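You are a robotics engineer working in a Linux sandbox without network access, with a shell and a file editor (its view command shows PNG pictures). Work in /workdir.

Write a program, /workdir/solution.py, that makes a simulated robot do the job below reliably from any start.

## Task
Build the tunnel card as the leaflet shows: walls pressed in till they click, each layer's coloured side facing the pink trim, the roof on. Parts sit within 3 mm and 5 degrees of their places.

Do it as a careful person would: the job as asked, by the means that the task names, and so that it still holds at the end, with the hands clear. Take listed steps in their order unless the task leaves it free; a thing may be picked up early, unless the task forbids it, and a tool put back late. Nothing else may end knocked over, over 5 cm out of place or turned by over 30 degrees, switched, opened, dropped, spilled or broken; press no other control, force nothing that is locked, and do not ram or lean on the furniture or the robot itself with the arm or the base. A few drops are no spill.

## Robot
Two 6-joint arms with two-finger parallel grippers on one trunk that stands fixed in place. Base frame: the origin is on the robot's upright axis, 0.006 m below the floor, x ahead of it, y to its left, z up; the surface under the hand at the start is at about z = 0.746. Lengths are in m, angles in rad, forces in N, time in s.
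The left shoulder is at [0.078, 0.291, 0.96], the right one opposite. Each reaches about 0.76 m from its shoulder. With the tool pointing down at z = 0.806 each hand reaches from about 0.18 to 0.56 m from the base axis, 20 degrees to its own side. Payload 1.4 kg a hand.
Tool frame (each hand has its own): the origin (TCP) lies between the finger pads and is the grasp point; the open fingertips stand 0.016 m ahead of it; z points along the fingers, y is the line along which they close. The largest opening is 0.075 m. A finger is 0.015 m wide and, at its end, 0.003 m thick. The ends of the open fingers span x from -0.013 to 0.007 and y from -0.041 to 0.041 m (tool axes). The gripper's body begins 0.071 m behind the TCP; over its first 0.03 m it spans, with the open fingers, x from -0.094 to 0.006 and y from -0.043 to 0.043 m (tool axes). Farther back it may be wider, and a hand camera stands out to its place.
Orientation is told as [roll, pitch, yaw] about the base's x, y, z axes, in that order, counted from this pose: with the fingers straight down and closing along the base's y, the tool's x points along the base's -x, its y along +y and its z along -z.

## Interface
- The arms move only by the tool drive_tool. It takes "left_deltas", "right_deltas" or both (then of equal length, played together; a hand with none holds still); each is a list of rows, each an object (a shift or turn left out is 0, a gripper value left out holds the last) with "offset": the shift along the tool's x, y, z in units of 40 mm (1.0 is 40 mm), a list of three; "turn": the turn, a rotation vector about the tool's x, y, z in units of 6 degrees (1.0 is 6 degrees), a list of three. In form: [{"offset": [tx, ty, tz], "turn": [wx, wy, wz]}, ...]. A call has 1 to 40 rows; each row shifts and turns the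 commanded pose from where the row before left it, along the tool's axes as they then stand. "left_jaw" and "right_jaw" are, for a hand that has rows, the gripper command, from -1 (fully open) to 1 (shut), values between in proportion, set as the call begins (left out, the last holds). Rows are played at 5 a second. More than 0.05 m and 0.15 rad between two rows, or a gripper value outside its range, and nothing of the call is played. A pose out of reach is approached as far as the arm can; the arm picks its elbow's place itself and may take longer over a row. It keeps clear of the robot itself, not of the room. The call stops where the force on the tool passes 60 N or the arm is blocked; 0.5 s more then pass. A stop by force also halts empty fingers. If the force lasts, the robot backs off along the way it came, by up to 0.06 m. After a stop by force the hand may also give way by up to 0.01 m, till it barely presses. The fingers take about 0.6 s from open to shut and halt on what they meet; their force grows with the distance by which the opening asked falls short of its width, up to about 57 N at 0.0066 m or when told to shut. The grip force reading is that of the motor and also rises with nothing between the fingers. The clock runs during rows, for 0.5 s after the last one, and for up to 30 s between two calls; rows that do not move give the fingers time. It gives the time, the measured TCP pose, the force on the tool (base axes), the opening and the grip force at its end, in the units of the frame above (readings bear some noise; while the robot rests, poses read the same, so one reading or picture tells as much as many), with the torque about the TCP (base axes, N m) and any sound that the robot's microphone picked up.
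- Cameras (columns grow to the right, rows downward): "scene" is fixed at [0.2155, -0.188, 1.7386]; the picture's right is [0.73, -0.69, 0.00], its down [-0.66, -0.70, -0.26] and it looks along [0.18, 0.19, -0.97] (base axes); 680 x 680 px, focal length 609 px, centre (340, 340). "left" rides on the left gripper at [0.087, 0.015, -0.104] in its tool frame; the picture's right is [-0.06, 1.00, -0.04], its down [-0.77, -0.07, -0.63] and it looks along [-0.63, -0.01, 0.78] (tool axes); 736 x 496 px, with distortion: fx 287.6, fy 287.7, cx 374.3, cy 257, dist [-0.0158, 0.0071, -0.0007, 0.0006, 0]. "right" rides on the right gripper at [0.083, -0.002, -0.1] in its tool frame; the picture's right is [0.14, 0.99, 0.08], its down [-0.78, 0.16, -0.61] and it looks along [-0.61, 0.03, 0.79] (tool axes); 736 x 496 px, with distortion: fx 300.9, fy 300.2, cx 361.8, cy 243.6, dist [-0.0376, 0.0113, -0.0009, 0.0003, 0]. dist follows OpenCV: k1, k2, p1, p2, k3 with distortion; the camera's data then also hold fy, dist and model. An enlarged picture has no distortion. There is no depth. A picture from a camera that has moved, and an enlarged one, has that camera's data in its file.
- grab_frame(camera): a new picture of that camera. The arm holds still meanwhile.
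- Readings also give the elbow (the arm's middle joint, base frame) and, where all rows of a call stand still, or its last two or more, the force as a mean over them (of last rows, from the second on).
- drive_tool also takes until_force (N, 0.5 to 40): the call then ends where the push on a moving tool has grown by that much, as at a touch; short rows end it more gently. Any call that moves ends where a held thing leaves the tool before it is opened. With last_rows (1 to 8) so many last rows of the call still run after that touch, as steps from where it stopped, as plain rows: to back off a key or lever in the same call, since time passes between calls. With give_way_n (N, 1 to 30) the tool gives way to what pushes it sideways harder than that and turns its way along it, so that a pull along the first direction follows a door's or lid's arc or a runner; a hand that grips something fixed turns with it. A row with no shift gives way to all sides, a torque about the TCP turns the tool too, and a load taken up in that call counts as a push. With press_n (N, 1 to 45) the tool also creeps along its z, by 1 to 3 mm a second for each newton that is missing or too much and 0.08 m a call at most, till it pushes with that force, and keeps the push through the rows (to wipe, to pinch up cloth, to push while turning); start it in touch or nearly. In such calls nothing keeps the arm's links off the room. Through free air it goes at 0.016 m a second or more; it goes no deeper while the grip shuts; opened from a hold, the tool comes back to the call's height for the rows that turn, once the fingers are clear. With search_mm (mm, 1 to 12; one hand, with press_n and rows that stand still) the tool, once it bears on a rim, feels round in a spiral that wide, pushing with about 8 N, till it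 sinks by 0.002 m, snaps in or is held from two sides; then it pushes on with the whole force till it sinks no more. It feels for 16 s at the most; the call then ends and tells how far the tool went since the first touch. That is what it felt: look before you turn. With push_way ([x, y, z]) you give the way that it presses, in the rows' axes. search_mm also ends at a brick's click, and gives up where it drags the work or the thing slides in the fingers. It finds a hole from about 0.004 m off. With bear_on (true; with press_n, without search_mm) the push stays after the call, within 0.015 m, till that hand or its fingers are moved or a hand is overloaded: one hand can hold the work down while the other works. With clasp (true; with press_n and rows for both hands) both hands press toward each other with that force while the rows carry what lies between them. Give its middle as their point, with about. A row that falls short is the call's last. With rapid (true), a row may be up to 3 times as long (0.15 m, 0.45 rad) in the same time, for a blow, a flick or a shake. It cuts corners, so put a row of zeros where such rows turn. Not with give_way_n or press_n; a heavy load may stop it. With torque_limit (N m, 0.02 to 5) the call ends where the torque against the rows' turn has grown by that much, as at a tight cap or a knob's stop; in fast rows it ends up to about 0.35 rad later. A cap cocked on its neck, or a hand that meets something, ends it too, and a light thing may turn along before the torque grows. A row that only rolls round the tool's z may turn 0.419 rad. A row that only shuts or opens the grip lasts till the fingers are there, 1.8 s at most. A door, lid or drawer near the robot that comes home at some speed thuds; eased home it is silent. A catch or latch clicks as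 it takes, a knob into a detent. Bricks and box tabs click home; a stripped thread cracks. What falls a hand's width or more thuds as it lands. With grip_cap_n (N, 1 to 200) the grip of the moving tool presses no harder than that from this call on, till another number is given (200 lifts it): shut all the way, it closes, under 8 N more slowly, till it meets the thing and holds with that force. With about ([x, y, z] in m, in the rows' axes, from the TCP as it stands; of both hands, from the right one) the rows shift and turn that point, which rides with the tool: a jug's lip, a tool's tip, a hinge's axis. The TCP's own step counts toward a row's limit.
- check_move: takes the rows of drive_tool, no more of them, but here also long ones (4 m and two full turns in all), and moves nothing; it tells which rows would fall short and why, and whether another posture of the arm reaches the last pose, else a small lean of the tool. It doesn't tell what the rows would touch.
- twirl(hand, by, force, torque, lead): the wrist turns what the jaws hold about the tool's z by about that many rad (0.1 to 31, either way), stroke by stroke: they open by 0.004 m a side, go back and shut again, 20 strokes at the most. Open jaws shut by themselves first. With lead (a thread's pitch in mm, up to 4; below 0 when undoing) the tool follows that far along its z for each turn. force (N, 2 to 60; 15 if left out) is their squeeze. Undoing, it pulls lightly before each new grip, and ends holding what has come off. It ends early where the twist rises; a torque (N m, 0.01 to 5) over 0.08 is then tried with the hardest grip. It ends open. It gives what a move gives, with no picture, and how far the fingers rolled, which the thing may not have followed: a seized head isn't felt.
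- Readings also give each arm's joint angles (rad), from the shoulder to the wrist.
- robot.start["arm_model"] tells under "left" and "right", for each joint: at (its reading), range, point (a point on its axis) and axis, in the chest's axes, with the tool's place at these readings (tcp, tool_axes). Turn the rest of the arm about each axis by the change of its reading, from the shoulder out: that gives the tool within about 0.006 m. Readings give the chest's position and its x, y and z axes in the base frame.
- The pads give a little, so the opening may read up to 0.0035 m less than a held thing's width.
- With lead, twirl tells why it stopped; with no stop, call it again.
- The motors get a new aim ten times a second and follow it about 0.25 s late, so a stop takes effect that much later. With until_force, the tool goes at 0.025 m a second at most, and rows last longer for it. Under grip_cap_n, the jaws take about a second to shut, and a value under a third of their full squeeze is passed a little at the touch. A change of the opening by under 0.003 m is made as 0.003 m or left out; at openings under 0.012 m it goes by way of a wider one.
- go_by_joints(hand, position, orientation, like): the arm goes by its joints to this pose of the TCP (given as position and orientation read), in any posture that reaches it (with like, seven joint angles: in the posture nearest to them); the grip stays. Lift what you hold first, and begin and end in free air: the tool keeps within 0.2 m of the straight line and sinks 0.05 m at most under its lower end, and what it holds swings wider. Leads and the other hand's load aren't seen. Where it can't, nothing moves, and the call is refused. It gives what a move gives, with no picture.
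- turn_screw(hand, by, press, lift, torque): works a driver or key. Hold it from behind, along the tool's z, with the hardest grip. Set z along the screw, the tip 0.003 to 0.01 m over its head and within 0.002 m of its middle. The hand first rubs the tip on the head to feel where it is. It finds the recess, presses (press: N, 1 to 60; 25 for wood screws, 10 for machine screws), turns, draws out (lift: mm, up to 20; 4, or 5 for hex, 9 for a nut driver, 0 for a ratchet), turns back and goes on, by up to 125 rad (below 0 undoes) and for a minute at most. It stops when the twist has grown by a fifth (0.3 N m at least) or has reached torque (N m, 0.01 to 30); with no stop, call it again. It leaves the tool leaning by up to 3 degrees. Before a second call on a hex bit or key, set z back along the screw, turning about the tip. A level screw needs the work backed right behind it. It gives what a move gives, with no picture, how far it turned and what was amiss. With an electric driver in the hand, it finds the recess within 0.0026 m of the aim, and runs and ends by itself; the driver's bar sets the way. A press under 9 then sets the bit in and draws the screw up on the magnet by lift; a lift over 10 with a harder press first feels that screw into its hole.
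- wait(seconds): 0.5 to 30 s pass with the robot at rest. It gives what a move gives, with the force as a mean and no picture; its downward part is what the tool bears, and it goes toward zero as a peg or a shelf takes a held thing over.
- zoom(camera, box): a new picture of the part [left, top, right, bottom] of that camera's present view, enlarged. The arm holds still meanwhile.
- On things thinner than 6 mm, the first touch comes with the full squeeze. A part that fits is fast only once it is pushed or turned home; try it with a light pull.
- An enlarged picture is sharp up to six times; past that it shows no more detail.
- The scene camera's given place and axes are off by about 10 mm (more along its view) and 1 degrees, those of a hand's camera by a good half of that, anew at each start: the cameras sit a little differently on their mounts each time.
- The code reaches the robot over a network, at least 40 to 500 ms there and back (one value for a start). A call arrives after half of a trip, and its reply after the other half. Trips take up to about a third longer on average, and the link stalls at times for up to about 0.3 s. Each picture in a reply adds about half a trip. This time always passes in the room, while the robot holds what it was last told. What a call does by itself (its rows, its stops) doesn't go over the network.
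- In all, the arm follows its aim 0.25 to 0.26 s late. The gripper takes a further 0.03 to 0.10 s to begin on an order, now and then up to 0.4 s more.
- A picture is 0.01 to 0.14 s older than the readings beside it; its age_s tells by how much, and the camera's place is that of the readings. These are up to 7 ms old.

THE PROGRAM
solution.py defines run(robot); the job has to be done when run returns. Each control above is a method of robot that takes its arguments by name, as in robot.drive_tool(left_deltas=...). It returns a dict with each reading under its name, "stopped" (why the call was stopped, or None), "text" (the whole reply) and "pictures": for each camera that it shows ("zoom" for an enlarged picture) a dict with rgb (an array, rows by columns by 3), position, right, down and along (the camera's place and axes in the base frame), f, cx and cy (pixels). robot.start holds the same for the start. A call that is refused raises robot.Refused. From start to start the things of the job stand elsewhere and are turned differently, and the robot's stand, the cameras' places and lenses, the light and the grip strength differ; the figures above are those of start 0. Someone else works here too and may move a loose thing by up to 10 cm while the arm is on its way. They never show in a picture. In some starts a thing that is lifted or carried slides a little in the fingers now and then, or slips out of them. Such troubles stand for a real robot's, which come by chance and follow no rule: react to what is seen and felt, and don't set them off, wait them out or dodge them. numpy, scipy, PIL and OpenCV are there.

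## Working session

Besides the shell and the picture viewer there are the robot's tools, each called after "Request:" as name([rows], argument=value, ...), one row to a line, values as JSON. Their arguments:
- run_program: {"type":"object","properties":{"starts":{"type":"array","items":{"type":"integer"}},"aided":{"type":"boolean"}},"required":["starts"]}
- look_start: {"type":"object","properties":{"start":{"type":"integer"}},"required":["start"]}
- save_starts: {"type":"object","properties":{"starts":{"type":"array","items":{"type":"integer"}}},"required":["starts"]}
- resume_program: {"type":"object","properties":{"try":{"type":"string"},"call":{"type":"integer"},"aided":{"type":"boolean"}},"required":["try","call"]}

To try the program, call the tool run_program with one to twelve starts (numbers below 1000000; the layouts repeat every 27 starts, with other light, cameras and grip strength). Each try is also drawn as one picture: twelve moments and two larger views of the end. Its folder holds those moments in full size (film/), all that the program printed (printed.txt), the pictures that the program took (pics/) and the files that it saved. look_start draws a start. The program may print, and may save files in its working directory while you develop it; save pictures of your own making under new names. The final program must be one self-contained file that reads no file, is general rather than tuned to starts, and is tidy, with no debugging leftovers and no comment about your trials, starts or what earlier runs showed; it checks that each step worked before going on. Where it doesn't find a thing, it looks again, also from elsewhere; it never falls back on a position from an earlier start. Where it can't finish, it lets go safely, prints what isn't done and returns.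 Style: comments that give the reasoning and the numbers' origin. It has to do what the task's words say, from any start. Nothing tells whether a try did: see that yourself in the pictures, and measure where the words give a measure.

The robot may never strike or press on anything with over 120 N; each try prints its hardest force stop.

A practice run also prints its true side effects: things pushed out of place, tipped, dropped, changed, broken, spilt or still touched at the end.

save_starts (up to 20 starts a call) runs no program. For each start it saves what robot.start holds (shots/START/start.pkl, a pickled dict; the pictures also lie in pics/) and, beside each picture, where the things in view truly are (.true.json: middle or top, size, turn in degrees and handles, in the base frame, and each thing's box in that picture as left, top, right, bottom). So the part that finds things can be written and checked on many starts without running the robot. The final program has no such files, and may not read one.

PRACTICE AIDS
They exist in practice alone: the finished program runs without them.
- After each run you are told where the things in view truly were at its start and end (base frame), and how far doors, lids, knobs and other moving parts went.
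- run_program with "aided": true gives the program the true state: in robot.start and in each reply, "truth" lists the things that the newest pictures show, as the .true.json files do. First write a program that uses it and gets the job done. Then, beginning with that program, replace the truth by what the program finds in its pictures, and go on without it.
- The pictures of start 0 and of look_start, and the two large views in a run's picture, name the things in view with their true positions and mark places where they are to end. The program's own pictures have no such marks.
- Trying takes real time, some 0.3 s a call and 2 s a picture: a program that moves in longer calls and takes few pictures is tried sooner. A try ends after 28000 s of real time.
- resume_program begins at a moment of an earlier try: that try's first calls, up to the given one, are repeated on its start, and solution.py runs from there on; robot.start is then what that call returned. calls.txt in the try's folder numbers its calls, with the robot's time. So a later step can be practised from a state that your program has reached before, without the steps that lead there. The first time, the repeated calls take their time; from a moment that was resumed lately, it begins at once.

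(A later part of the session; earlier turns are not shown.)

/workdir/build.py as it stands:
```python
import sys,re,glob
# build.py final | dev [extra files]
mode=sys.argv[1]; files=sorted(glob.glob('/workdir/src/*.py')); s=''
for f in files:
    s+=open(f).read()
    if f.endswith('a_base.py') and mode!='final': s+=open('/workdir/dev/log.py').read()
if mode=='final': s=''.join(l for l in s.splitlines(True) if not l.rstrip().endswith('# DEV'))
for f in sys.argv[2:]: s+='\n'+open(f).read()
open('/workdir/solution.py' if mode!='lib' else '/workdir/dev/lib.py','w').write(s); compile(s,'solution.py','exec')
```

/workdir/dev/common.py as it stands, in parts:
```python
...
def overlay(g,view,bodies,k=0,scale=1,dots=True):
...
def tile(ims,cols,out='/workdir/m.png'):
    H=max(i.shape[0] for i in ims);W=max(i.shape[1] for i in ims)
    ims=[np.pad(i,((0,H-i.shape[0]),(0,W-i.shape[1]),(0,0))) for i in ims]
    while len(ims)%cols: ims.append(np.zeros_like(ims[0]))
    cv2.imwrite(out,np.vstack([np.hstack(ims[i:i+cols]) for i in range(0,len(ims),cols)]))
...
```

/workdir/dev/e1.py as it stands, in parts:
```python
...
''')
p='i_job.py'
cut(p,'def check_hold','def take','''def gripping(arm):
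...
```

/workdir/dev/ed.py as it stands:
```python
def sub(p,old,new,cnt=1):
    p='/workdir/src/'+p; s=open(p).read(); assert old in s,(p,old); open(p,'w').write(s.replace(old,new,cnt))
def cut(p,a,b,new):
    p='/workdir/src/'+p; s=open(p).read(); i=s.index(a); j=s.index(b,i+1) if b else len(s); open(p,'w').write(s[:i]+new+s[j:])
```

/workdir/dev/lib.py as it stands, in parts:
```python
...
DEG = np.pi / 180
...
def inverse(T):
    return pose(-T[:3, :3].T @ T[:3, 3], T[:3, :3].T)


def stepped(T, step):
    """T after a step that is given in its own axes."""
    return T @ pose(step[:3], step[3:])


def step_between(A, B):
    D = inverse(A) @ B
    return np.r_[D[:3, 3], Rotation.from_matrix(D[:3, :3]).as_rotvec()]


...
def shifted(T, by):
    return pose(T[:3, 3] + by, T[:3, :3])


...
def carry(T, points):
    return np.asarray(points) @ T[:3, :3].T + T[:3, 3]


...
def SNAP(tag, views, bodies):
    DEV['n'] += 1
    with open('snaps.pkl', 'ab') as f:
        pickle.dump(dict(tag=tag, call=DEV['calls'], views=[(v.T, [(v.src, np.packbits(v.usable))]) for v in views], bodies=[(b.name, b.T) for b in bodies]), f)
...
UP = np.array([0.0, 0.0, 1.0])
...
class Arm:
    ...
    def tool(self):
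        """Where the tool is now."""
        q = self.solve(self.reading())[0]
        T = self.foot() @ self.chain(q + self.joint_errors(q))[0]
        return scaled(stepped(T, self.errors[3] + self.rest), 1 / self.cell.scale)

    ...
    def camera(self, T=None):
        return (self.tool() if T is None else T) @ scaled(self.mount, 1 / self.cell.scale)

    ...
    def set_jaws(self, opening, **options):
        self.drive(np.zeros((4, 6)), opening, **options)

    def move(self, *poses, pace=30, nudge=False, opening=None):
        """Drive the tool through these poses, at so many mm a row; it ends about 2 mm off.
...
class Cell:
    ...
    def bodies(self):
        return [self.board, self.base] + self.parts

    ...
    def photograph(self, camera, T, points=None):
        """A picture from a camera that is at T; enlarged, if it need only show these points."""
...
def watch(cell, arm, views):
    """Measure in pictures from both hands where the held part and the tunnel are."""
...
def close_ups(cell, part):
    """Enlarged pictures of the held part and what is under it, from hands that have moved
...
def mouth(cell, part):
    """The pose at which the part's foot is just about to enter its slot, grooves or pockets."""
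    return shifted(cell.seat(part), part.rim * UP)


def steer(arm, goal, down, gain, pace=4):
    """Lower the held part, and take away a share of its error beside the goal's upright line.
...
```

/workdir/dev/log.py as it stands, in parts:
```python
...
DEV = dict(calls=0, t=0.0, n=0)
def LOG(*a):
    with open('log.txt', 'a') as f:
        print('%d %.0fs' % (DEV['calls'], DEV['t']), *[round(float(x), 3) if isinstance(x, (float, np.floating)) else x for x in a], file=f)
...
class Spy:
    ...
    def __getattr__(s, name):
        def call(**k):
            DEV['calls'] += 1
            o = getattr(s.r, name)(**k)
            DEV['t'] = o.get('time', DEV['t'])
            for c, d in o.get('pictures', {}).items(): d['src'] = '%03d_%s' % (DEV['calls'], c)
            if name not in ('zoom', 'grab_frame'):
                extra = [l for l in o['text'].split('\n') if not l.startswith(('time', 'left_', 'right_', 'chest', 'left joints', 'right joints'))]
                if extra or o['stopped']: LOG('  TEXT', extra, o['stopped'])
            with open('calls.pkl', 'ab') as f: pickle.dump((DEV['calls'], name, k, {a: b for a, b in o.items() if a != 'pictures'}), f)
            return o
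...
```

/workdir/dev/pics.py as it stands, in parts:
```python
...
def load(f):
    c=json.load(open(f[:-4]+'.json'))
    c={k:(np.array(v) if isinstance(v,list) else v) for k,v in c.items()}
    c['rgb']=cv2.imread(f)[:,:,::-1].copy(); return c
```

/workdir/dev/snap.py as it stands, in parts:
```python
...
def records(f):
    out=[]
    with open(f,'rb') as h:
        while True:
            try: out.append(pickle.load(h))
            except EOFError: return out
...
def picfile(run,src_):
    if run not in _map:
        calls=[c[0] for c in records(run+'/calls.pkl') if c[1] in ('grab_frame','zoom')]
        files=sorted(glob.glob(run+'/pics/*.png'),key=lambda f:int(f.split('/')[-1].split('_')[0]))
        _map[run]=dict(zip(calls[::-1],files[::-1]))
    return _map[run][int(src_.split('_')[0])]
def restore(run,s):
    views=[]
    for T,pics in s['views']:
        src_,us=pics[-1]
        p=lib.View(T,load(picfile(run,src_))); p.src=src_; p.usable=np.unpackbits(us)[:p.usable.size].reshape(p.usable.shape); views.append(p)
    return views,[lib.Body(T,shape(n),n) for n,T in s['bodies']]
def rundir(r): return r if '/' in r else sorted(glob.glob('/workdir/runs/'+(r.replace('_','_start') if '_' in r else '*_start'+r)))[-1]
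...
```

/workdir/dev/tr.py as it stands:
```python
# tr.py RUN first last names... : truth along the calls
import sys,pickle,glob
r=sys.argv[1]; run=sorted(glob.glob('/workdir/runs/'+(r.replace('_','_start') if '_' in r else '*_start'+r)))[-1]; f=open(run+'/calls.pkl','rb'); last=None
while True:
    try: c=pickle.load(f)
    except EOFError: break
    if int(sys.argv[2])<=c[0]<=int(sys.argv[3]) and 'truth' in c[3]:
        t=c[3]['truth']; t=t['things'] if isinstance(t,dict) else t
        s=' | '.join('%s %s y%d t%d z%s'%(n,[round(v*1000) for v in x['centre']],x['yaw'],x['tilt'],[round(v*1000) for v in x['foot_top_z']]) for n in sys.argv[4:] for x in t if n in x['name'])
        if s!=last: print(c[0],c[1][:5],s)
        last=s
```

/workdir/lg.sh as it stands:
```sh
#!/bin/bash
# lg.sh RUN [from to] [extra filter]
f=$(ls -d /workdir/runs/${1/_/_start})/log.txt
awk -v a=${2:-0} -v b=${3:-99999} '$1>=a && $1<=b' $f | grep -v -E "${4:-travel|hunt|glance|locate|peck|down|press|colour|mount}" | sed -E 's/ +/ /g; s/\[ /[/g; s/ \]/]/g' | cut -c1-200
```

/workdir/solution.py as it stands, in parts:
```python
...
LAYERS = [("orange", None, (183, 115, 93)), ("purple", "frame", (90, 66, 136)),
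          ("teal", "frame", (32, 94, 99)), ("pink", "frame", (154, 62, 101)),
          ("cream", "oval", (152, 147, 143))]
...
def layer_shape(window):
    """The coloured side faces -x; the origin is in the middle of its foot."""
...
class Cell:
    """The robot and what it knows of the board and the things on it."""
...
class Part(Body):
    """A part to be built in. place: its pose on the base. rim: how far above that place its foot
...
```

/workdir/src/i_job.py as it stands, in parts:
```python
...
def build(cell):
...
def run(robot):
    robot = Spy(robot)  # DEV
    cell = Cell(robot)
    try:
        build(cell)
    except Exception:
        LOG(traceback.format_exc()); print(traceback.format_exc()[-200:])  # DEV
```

View /workdir/m.png

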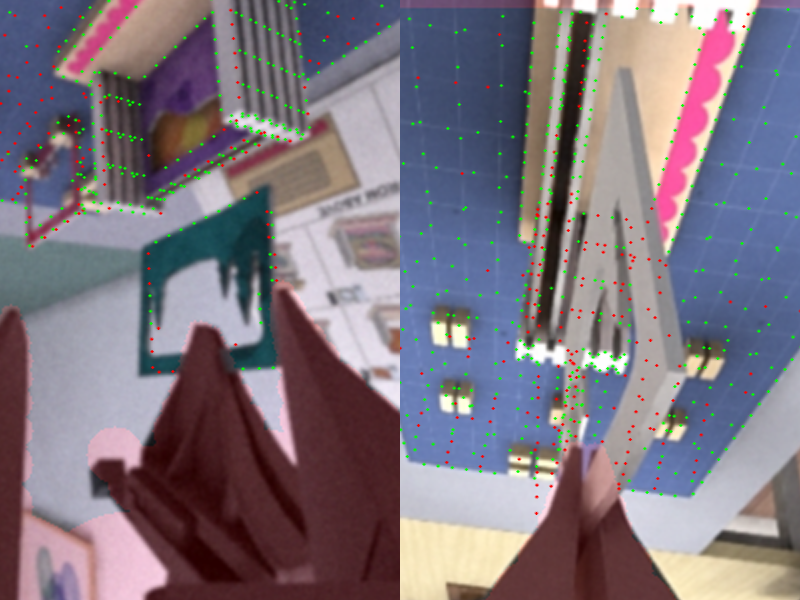

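```bash
cd /workdir/dev; cat pics.py; head -5 ../runs/014_start0/calls.txt; sed -n 183,186p ../runs/014_start0/calls.txt | cut -c1-150; cat >> log.py <<'E'
def STATE(cell):
    return dict(stand=cell.stand, scale=cell.scale, base=cell.base.T, sight=[(a.name, q, T) for a, q, T in cell.sightings],
                arms=[dict({k: getattr(a, k) for k in ('mount', 'command', 'errors', 'rest', 'grip', 'width')}, held=a.held and a.held.name) for a in cell.arms],
                parts=[(p.kind, p.name, p.T, p.place, p.placed) for p in cell.parts])
def RESTORE(cell, s):
    cell.stand, cell.scale, cell.base.T = s['stand'], s['scale'], s['base']; cell.parts = []
    cell.sightings = [(cell.arms[a == 'right'], q, T) for a, q, T in s['sight']]
    for kind, name, T, place, placed in s['parts']:
        p = Part(kind, name, (0, 0, 0), place[:3, 3]); p.T, p.placed = T, placed; cell.parts.append(p)
        if kind == 'layer': p.shape, p.colour = [(layer_shape(l[1]), l[2]) for l in LAYERS if l[0] in name][0]
    for a, d in zip(cell.arms, s['arms']):
        vars(a).update(d); a.held = next((p for p in cell.parts if p.name == d['held']), None)
E
python3 - <<'E'
p='/workdir/dev/log.py'; s=open(p).read()
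s=s.replace("""            DEV['calls'] += 1
""","""            if 'cell' in DEV:
                with open('states.pkl', 'ab') as f: pickle.dump((DEV['calls'], STATE(DEV['cell'])), f)
            DEV['calls'] += 1
""")
open(p,'w').write(s)
from ed import *
sub('i_job.py',"    cell = Cell(robot)\n","    cell = Cell(robot)\n    DEV['cell'] = cell  # DEV\n")
E
cat > replay.py <<'E'
# replay.py RUN : rerun the run's own program offline on its recorded replies, writing states.pkl (for old runs)
from snap import *
import truth,os
run=rundir(sys.argv[1]); C=records(run+'/calls.pkl'); n=int(sys.argv[1].split('_')[1]); st=truth.start(n)
os.makedirs('/tmp/rp',exist_ok=True); os.chdir('/tmp/rp'); G={}; exec(open(run+'/solution.py').read(),G); out=open(run+'/states.pkl','wb')
class R:
    start=st; i=0
    def __getattr__(s,name):
        def call(**k):
            pickle.dump((s.i,lib.STATE(cell)),out); out.flush()
            c=C[s.i]; s.i+=1; assert c[1]==name,(s.i,name); o=dict(c[3])
            if name in('zoom','grab_frame'): o['pictures']={'zoom' if name=='zoom' else k['camera']:load(picfile(run,'%d_'%c[0]))}
            return o
        return call
cell=G['Cell'](R()); G['build'](cell)
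E
cat > resume.py <<'E'
# resume.py RUN CALL exp.py : solution.py = dev build + state before call CALL+1 + exp.py's trial(cell)
from snap import *
import base64,zlib,truth
run=rundir(sys.argv[1]); call=int(sys.argv[2]); s=dict(records(run+'/states.pkl'))[call]
pics={c:load(run+'/pics/000_%s.png'%c) for c in ('left','right','scene')}
for d in pics.values(): d['rgb']=d['rgb']*0
blob=base64.b64encode(zlib.compress(pickle.dumps((s,pics,truth.start(0)['arm_model'])))).decode()
open('/tmp/res.py','w').write(open(sys.argv[3]).read()+'''
def run(robot):
    import base64, zlib
    s, pics, model = pickle.loads(zlib.decompress(base64.b64decode("%s")))
    robot = Spy(robot); robot.start = dict(robot.start, pictures=pics, arm_model=model); DEV['calls'] = %d
    cell = DEV['cell'] = Cell(robot); RESTORE(cell, s)
    try: trial(cell)
    except Exception: LOG(traceback.format_exc()); print(traceback.format_exc()[-300:])
'''%(blob,call))
subprocess.run(['python3','/workdir/build.py','dev','/tmp/res.py'])
E
ls ../runs/014_start0/pics | head -8; time OMP_NUM_THREADS=1 python3 replay.py 014_0 2>&1 | tail -3
```

```text
import json,cv2,numpy as np
def load(f):
    c=json.load(open(f[:-4]+'.json'))
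    c={k:(np.array(v) if isinstance(v,list) else v) for k,v in c.items()}
    c['rgb']=cv2.imread(f)[:,:,::-1].copy(); return c
1 0.2 s grab_frame
2 2.8 s drive_tool
3 3.0 s grab_frame
4 5.4 s drive_tool
5 7.7 s drive_tool
183 284.4 s zoom
184 284.7 s zoom
185 286.6 s drive_tool
186 288.2 s drive_tool
000_left.json
000_left.png
000_right.json
000_right.png
000_scene.json
000_scene.png
001_left.json
001_left.png
                         ~~~~~~~~~~^^^^^^
  File "<string>", line 1515, in build
Trouble: gave up
real	0m29.478s
user	0m28.989s
sys	0m0.712s
```

```bash
cd /workdir/dev; cat > x1.py <<'E'
def trial(cell):
    arm = cell.arms[1]; part = arm.held; goal = mouth(cell, part)
    def see():
        v = close_ups(cell, part); SNAP('jam', v.values(), cell.bodies())
    aim = step_between(goal, arm.tool() @ arm.grip)[2]
    for down in [6] + [2.5] * 16:
        off = steer(arm, goal, down, 0.5 if down > 3 else 0); aim -= down
        LOG('  down', round(aim, 1), off / [1, 1, 1, DEG, DEG, DEG], cell.state[arm.name + '_force'])
        if abs(off[0]) > 2: see()
        if abs(off[0]) > 9: break
E
python3 resume.py 014_0 184 x1.py
```

```text
(no output)
```

Request:
resume_program(try="runs/014_start0", call=184, aided=true)

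```text
start 0: the program ran to its end; ended at 292 s after 10 calls; force stops 0; side effects: tunnel tree is still touched; picture: runs/015_start0/film.png
truly, at the start (base frame, m): orange sky layer middle [0.38, -0.215, 0.797], turned -94.0 degrees; purple hill layer middle [0.57, 0.143, 0.79], turned -94.0 degrees; teal tree layer middle [0.4, 0.155, 0.793], turned -94.0 degrees; pink tulip layer middle [0.461, -0.22, 0.796], turned -94.0 degrees; cream window layer middle [0.483, 0.149, 0.798], turned -94.0 degrees; tunnel card roof middle [0.549, -0.272, 0.767], turned 83.0 degrees; white grooved wall middle [0.511, 0.269, 0.805], turned 86.0 degrees; white grooved wall middle [0.409, -0.339, 0.805], turned 86.0 degrees; tunnel card base middle [0.472, -0.036, 0.76], turned -94.0 degrees; blue project board middle [0.47, -0.036, 0.759], turned -94.0 degrees
truly, at the end (base frame, m): orange sky layer middle [0.499, -0.036, 0.81], turned -93.0 degrees; purple hill layer middle [0.489, -0.034, 0.804], turned -93.0 degrees; teal tree layer middle [0.485, -0.033, 0.889], turned -94.0 degrees; pink tulip layer middle [0.461, -0.22, 0.796], turned -94.0 degrees; cream window layer middle [0.483, 0.149, 0.798], turned -94.0 degrees; tunnel card roof middle [0.549, -0.272, 0.767], turned 83.0 degrees; white grooved wall middle [0.483, 0.027, 0.809], turned 86.0 degrees; white grooved wall middle [0.476, -0.095, 0.811], turned 87.0 degrees; tunnel card base middle [0.472, -0.034, 0.761], turned -93.0 degrees; blue project board middle [0.47, -0.036, 0.759], turned -94.0 degrees; tunnel card leaflet middle [0.754, -0.031, 0.879], turned -92.0 degrees
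```

```bash
cd /workdir; ./lg.sh 015_0 0 999 xx; cd dev; python3 tr.py 015_0 0 999 teal base; python3 snap.py 015_0 0 -1 -raw
```

```text
185 286s down -12.7 [0.8 1.44 -9.84 0.48 -0.23 0.16] [-2.2, -1.2, 1.3]
186 287s down -15.2 [3.5 2.49 -10.35 0.76 -0.71 0.1] [4.6, 0.8, 4.4]
189 289s down -17.7 [8.35 3.44 -10.87 1.25 -1.6 -0.12] [5.1, -0.4, 4.7]
192 291s down -20.2 [10.63 3.31 -11.36 1.54 -1.86 -0.19] [5.1, -0.2, 5.1]
185 drive teal [481, -35, 890] y-94 t3 z[838, 943] | base [472, -35, 760] y-94 t0 z[754, 765]
186 drive teal [483, -35, 890] y-94 t7 z[838, 943] | base [472, -35, 760] y-94 t0 z[754, 766]
189 drive teal [484, -33, 890] y-94 t14 z[838, 942] | base [472, -35, 761] y-94 t1 z[754, 768]
192 drive teal [485, -33, 889] y-94 t18 z[838, 941] | base [472, -35, 761] y-93 t1 z[754, 768]
193 zoom teal [485, -33, 889] y-94 t17 z[838, 941] | base [472, -35, 761] y-93 t1 z[754, 768]
194 zoom teal [485, -33, 889] y-94 t17 z[838, 941] | base [472, -34, 761] y-93 t1 z[754, 768]
```

View /workdir/m.png

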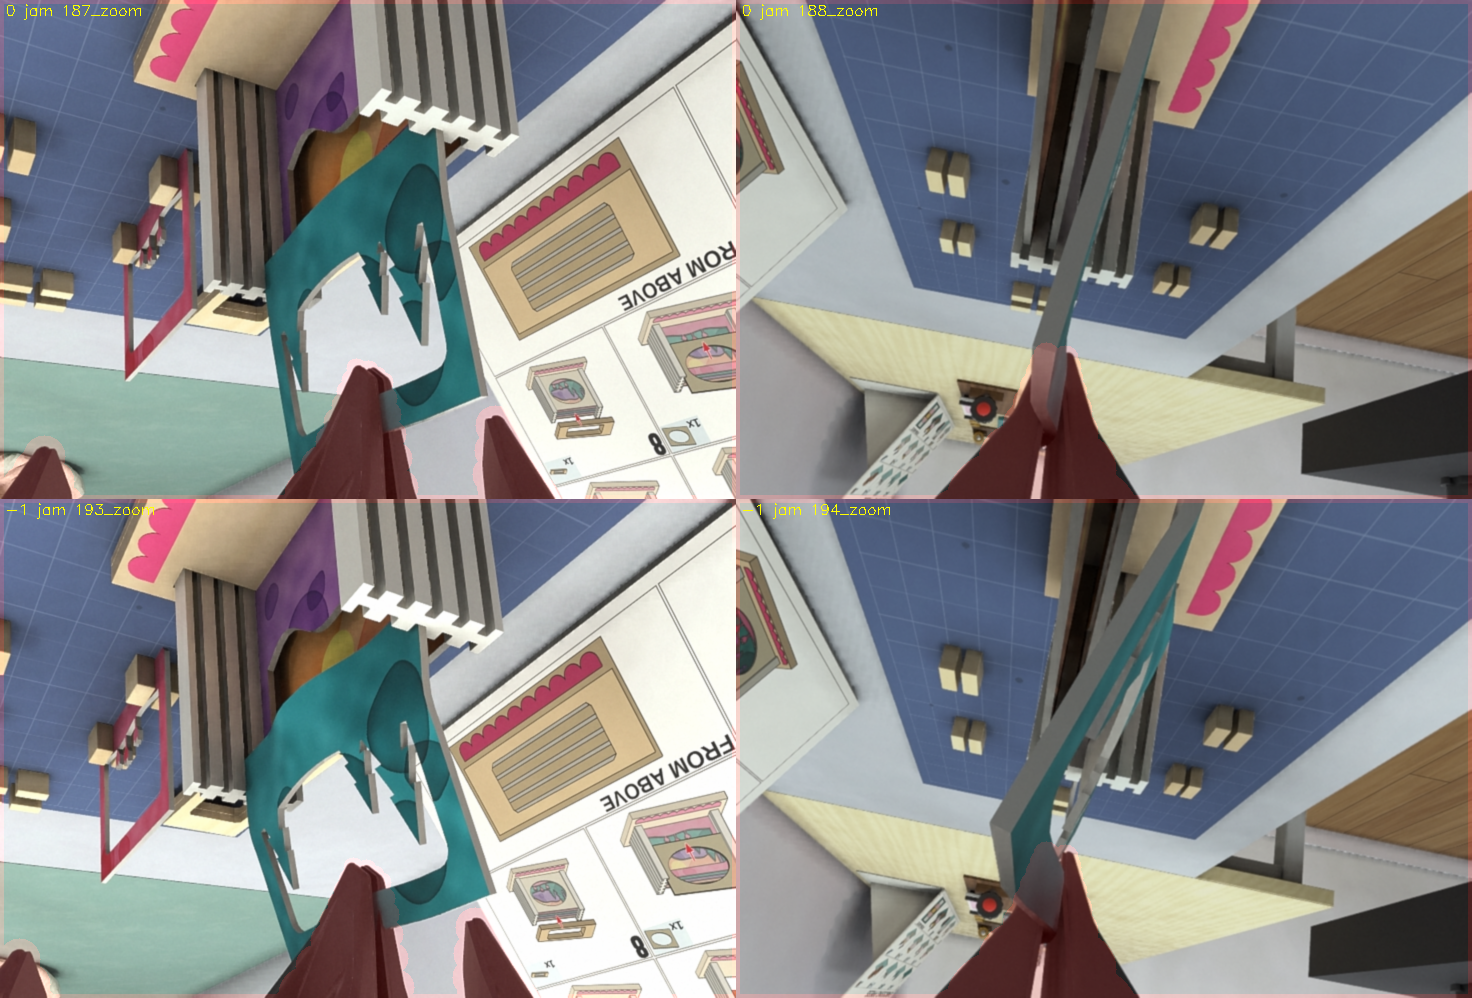

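```bash
cd /workdir/dev; python3 - <<'E'
from snap import *
run=rundir('015_0'); S=records(run+'/snaps.pkl'); ims=[]
for i in (0,-1):
    views,b=restore(run,S[i]); ims.append(overlay(g,views[0],[],0,2.2)[200:1080,480:1150])
ims.append(overlay(g,views[1],[],0,2.0)[0:880,480:1000])
tile(ims,3)
E
```

```text
(no output)
```

View /workdir/m.png

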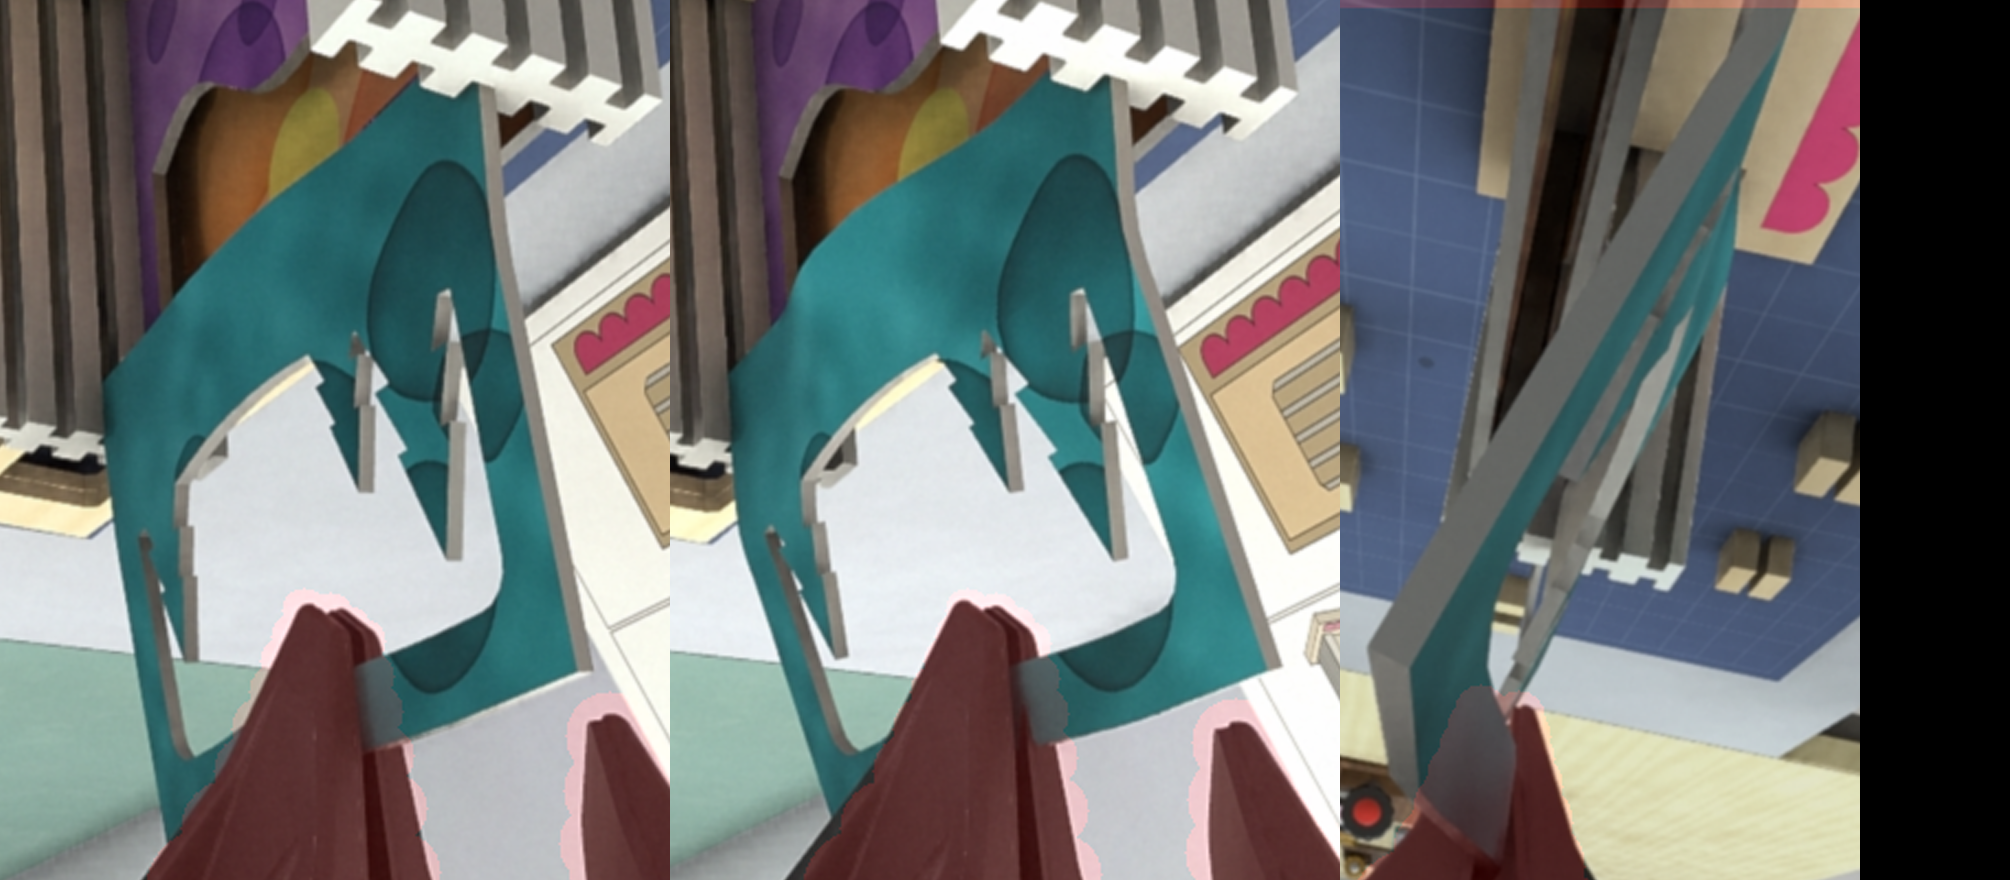

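```bash
cd /workdir/dev; python3 - <<'E'
from snap import *
for c in records(rundir('015_0')+'/calls.pkl'):
    if c[1]=='drive_tool': print(c[0],c[3]['right_opening'],c[3]['right_grasp_force'],c[3]['right_wrist_torque'])
t=c[3]['truth']; t=t['things'] if isinstance(t,dict) else t
for x in t:
    if 'layer' in x['name']: print({k:v for k,v in x.items() if k not in('box','boxes')})
E
python3 tr.py 014_0 85 247 orange purple teal | awk '{print $1,$8,$17,$26}' | uniq -f1 | tr '\n' ';'; echo;  python3 tr.py 014_2 95 165 orange purple | awk '{print $1,$8,$17}' | uniq -f1 | tr '\n' ';' ; echo; python3 tr.py 013_1 95 300 orange purple teal pink cream | awk '{print $1,$8,$17,$26,$35,$44}' | uniq -f1 | tr '\n' ';'
```

```text
185 0.0024 57.2 [-0.02, -0.04, 0.03]
186 0.0024 57.2 [0.03, 0.0, -0.03]
189 0.0024 57.3 [0.09, 0.02, -0.03]
192 0.0024 56.9 [0.07, -0.03, -0.09]
{'name': 'orange sky layer', 'centre': [0.499, -0.036, 0.81], 'size': [0.118, 0.003, 0.088], 'yaw': -93.0, 'tilt': 1, 'foot_top_z': [0.766, 0.855]}
{'name': 'purple hill layer', 'centre': [0.489, -0.034, 0.804], 'size': [0.118, 0.003, 0.088], 'yaw': -93.0, 'tilt': 1, 'foot_top_z': [0.749, 0.858]}
{'name': 'teal tree layer', 'centre': [0.485, -0.033, 0.889], 'size': [0.118, 0.003, 0.088], 'yaw': -94.0, 'tilt': 17, 'foot_top_z': [0.838, 0.941]}
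{'name': 'pink tulip layer', 'centre': [0.461, -0.22, 0.796], 'size': [0.118, 0.003, 0.088], 'yaw': -94.0, 'tilt': 0, 'foot_top_z': [0.747, 0.845]}
{'name': 'cream window layer', 'centre': [0.483, 0.149, 0.798], 'size': [0.118, 0.003, 0.088], 'yaw': -94.0, 'tilt': 0, 'foot_top_z': [0.747, 0.85]}
85 t2 t0 t0;91 t4 t0 t0;92 t3 t0 t0;93 t0 t0 t0;111 t1 t0 t0;112 t0 t0 t0;128 t0 t1 t0;129 t0 t0 t0;130 t0 t1 t0;134 t0 t0 t0;149 t0 t1 t0;150 t0 t0 t0;166 t0 t0 t2;167 t0 t0 t1;168 t0 t0 t0;172 t0 t0 t1;175 t0 t0 t0;178 t0 t0 t1;179 t0 t0 t0;180 t0 t0 t1;186 t1 t1 t20;187 t0 t0 t3;189 t0 t0 t0;201 t0 t0 t1;202 t0 t0 t0;207 t0 t0 t5;208 t0 t0 t32;209 t0 t0 t3;211 t0 t0 t0;221 t0 t0 t2;222 t0 t0 t9;223 t0 t0 t16;224 t0 t0 t5;225 t0 t0 t7;228 t0 t0 t1;229 t0 t0 t0;244 t0 t0 t2;
95 t2 t0;101 t1 t0;105 t0 t0;114 t1 t0;117 t0 t0;121 t1 t0;122 t0 t0;123 t1 t0;124 t0 t0;159 t0 t1;160 t0 t13;161 t10 t3;162 t11 t3;163 t12 t4;164 t10 t2;
95 t3 t0 t0 t0 t3;102 t4 t0 t0 t0 t3;103 t3 t0 t0 t0 t3;104 t1 t0 t0 t0 t3;111 t0 t0 t0 t0 t3;116 t1 t0 t0 t0 t3;117 t0 t0 t0 t0 t3;120 t1 t0 t0 t0 t3;122 t0 t0 t0 t0 t3;133 t0 t1 t0 t0 t3;135 t0 t0 t0 t0 t3;142 t0 t1 t0 t0 t3;147 t0 t0 t0 t0 t3;152 t0 t1 t0 t0 t3;155 t0 t0 t0 t0 t3;157 t0 t4 t0 t0 t3;158 t0 t2 t0 t0 t3;159 t0 t0 t0 t0 t3;170 t0 t0 t1 t0 t3;182 t0 t0 t0 t0 t3;187 t0 t0 t1 t0 t3;189 t0 t0 t0 t0 t3;208 t0 t0 t0 t1 t3;214 t0 t0 t0 t0 t3;216 t0 t0 t0 t1 t3;217 t0 t0 t0 t0 t3;228 t0 t0 t0 t0 t2;229 t0 t0 t0 t0 t1;241 t0 t0 t0 t0 t0;248 t0 t0 t0 t0 t1;249 t0 t0 t0 t0 t0;283 t0 t0 t1 t0 t0;284 t0 t0 t0 t0 t0;
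```

```bash
cd /workdir/dev; cat > x1.py <<'E'
def tilt(cell, name):
    t = cell.state['truth']; t = t['things'] if isinstance(t, dict) else t
    return [x['tilt'] for x in t if name in x['name']][0]
def trial(cell):
    arm = [a for a in cell.arms if a.held][0]; part = arm.held; name = part.name.split()[0]
    for bias in [(0, 0), (-1.2, 0), (1.2, 0), (0, -1.2), (0, 1.2), (-1.2, 0), (0, 0)]:
        goal = stepped(mouth(cell, part), (*bias, 0, 0, 0, 0))
        off = step_between(goal, arm.tool() @ arm.grip); aim = off[2]; catches = 0; out = []
        while aim > -60 and catches < 3:
            last = off
            off = steer(arm, goal, 4, 0.5); aim -= 4
            LOG('  down', round(aim, 1), off / [1, 1, 1, DEG, DEG, DEG], cell.state[arm.name + '_force'], tilt(cell, name))
            if tilt(cell, name) > 3 or off[2] - aim > 5.5:
                out.append('%.0f(from %.1f,%.1f to %.1f,%.1f lag %.1f t%d)' % (off[2], *(last[:2] + bias), *(off[:2] + bias), off[2] - aim, tilt(cell, name))); catches += 1
                arm.move(shifted(goal, (off[2] + 3) * UP) @ inverse(arm.grip), pace=4)
                off = step_between(goal, arm.tool() @ arm.grip); aim = off[2]
        print(bias, round(aim), *out)
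        goal = mouth(cell, part)
        while off[2] < -7: off = steer(arm, goal, -min(10, -off[2] - 6), 0.5)
        if not watch(cell, arm, close_ups(cell, part)): print('not seen')
E
python3 resume.py 014_0 184 x1.py
```

```text
(no output)
```

Request:
resume_program(try="runs/014_start0", call=184, aided=true)

```text
start 0: the program ran to its end; ended at 387 s after 86 calls; force stops 0; side effects: tunnel tree is still touched; picture: runs/016_start0/film.png
truly, at the start (base frame, m): orange sky layer middle [0.38, -0.215, 0.797], turned -94.0 degrees; purple hill layer middle [0.57, 0.143, 0.79], turned -94.0 degrees; teal tree layer middle [0.4, 0.155, 0.793], turned -94.0 degrees; pink tulip layer middle [0.461, -0.22, 0.796], turned -94.0 degrees; cream window layer middle [0.483, 0.149, 0.798], turned -94.0 degrees; tunnel card roof middle [0.549, -0.272, 0.767], turned 83.0 degrees; white grooved wall middle [0.511, 0.269, 0.805], turned 86.0 degrees; white grooved wall middle [0.409, -0.339, 0.805], turned 86.0 degrees; tunnel card base middle [0.472, -0.036, 0.76], turned -94.0 degrees; blue project board middle [0.47, -0.036, 0.759], turned -94.0 degrees
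truly, at the end (base frame, m): orange sky layer middle [0.499, -0.04, 0.809], turned -90.0 degrees; purple hill layer middle [0.489, -0.04, 0.802], turned -90.0 degrees; teal tree layer middle [0.48, -0.039, 0.892], turned -91.0 degrees; pink tulip layer middle [0.461, -0.22, 0.796], turned -94.0 degrees; cream window layer middle [0.483, 0.149, 0.798], turned -94.0 degrees; tunnel card roof middle [0.549, -0.272, 0.767], turned 83.0 degrees; white grooved wall middle [0.48, 0.021, 0.809], turned 90.0 degrees; white grooved wall middle [0.48, -0.101, 0.809], turned 90.0 degrees; tunnel card base middle [0.472, -0.04, 0.76], turned -90.0 degrees; blue project board middle [0.47, -0.035, 0.759], turned -94.0 degrees; tunnel card leaflet middle [0.754, -0.031, 0.879], turned -92.0 degrees
(0, 0) -8 -10(from 0.4,0.7 to 3.7,2.4 lag 4.8 t8) -9(from -0.3,0.9 to 2.5,1.5 lag 3.2 t4) -10(from 1.2,1.4 to 3.6,1.7 lag 5.6 t5)
(-1.2, 0) -10 -10(from -0.1,0.3 to 4.6,3.2 lag 4.6 t8) -11(from 0.5,2.3 to 1.5,2.6 lag 5.9 t2) -12(from -2.1,1.5 to 6.3,3.4 lag 4.7 t13)
(1.2, 0) -8 -10(from -2.0,1.3 to 5.6,2.5 lag 3.9 t10) -10(from 3.7,0.5 to 5.8,2.0 lag 5.6 t6) -10(from 2.9,0.3 to 6.1,4.0 lag 6.2 t4)
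(0, -1.2) -9 -10(from -0.2,-0.9 to 2.6,0.2 lag 4.8 t5) -11(from 1.2,-0.5 to 4.5,0.4 lag 5.6 t7) -11(from 0.7,-0.2 to 4.1,0.2 lag 5.3 t7)
(0, 1.2) -18 -13(from 1.9,2.0 to 6.5,2.4 lag 4.0 t8) -14(from 0.6,0.9 to 1.3,1.2 lag 5.6 t1) -20(from 1.9,1.8 to -0.0,1.9 lag 3.0 t5)
(-1.2, 0) -8 -8(from -0.4,0.1 to 2.0,1.1 lag 2.8 t4) -9(from -1.3,0.8 to 0.5,1.5 lag 5.6 t1) -11(from -1.0,-0.5 to 7.6,2.8 lag 3.9 t16)
(0, 0) -11 -6(from 0.8,0.1 to 4.9,1.2 lag 2.3 t7) -12(from 0.1,-0.0 to 4.4,2.0 lag 4.2 t5) -12(from 2.7,0.4 to 7.5,2.7 lag 4.1 t11)
```

```bash
cd /workdir/dev; cat > x2.py <<'E'
def tr(cell, name):
    t = cell.state['truth']; t = t['things'] if isinstance(t, dict) else t
    return [(x['centre'], x['tilt']) for x in t if name in x['name']][0]
def trial(cell):
    arm = [a for a in cell.arms if a.held][0]; part = arm.held; name = part.name.split()[0]
    for y in (-60, 60):
        for a in cell.arms:
            SNAP('corner', [cell.photograph(a.name, a.camera(), carry(part.T, [(0, y, -5), (0, y * .8, 25)]))], cell.bodies())
    arm.set_jaws(7); print(tr(cell, name), cell.state['text'][-40:])
    arm.set_jaws(7); print(tr(cell, name))
E
python3 resume.py 014_0 184 x2.py
```

```text
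(no output)
```

Request:
resume_program(try="runs/014_start0", call=184, aided=true)

```text
start 0: the program ran to its end; ended at 290 s after 6 calls; force stops 0; side effects: none; picture: runs/017_start0/film.png
truly, at the start (base frame, m): orange sky layer middle [0.38, -0.215, 0.797], turned -94.0 degrees; purple hill layer middle [0.57, 0.143, 0.79], turned -94.0 degrees; teal tree layer middle [0.4, 0.155, 0.793], turned -94.0 degrees; pink tulip layer middle [0.461, -0.22, 0.796], turned -94.0 degrees; cream window layer middle [0.483, 0.149, 0.798], turned -94.0 degrees; tunnel card roof middle [0.549, -0.272, 0.767], turned 83.0 degrees; white grooved wall middle [0.511, 0.269, 0.805], turned 86.0 degrees; white grooved wall middle [0.409, -0.339, 0.805], turned 86.0 degrees; tunnel card base middle [0.472, -0.036, 0.76], turned -94.0 degrees; blue project board middle [0.47, -0.036, 0.759], turned -94.0 degrees
truly, at the end (base frame, m): orange sky layer middle [0.499, -0.037, 0.809], turned -94.0 degrees; purple hill layer middle [0.489, -0.036, 0.802], turned -94.0 degrees; teal tree layer middle [0.48, -0.036, 0.804], turned -93.0 degrees; pink tulip layer middle [0.461, -0.22, 0.796], turned -94.0 degrees; cream window layer middle [0.483, 0.149, 0.798], turned -94.0 degrees; tunnel card roof middle [0.549, -0.272, 0.767], turned 83.0 degrees; white grooved wall middle [0.483, 0.025, 0.809], turned 86.0 degrees; white grooved wall middle [0.476, -0.097, 0.809], turned 86.0 degrees; tunnel card base middle [0.472, -0.035, 0.76], turned -94.0 degrees; blue project board middle [0.47, -0.036, 0.759], turned -94.0 degrees; tunnel card leaflet middle [0.754, -0.031, 0.879], turned -92.0 degrees
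([0.48, -0.036, 0.804], 1)  0.0], [0.0, 1.0, 0.0], [0.0, 0.0, 1.0]]
([0.48, -0.036, 0.804], 1)
```

```bash
cd /workdir/dev; cat ../runs/017_start0/log.txt; python3 snap.py 017_0 0 1 2 3 -raw
```

```text
cat: ../runs/017_start0/log.txt: No such file or directory
```

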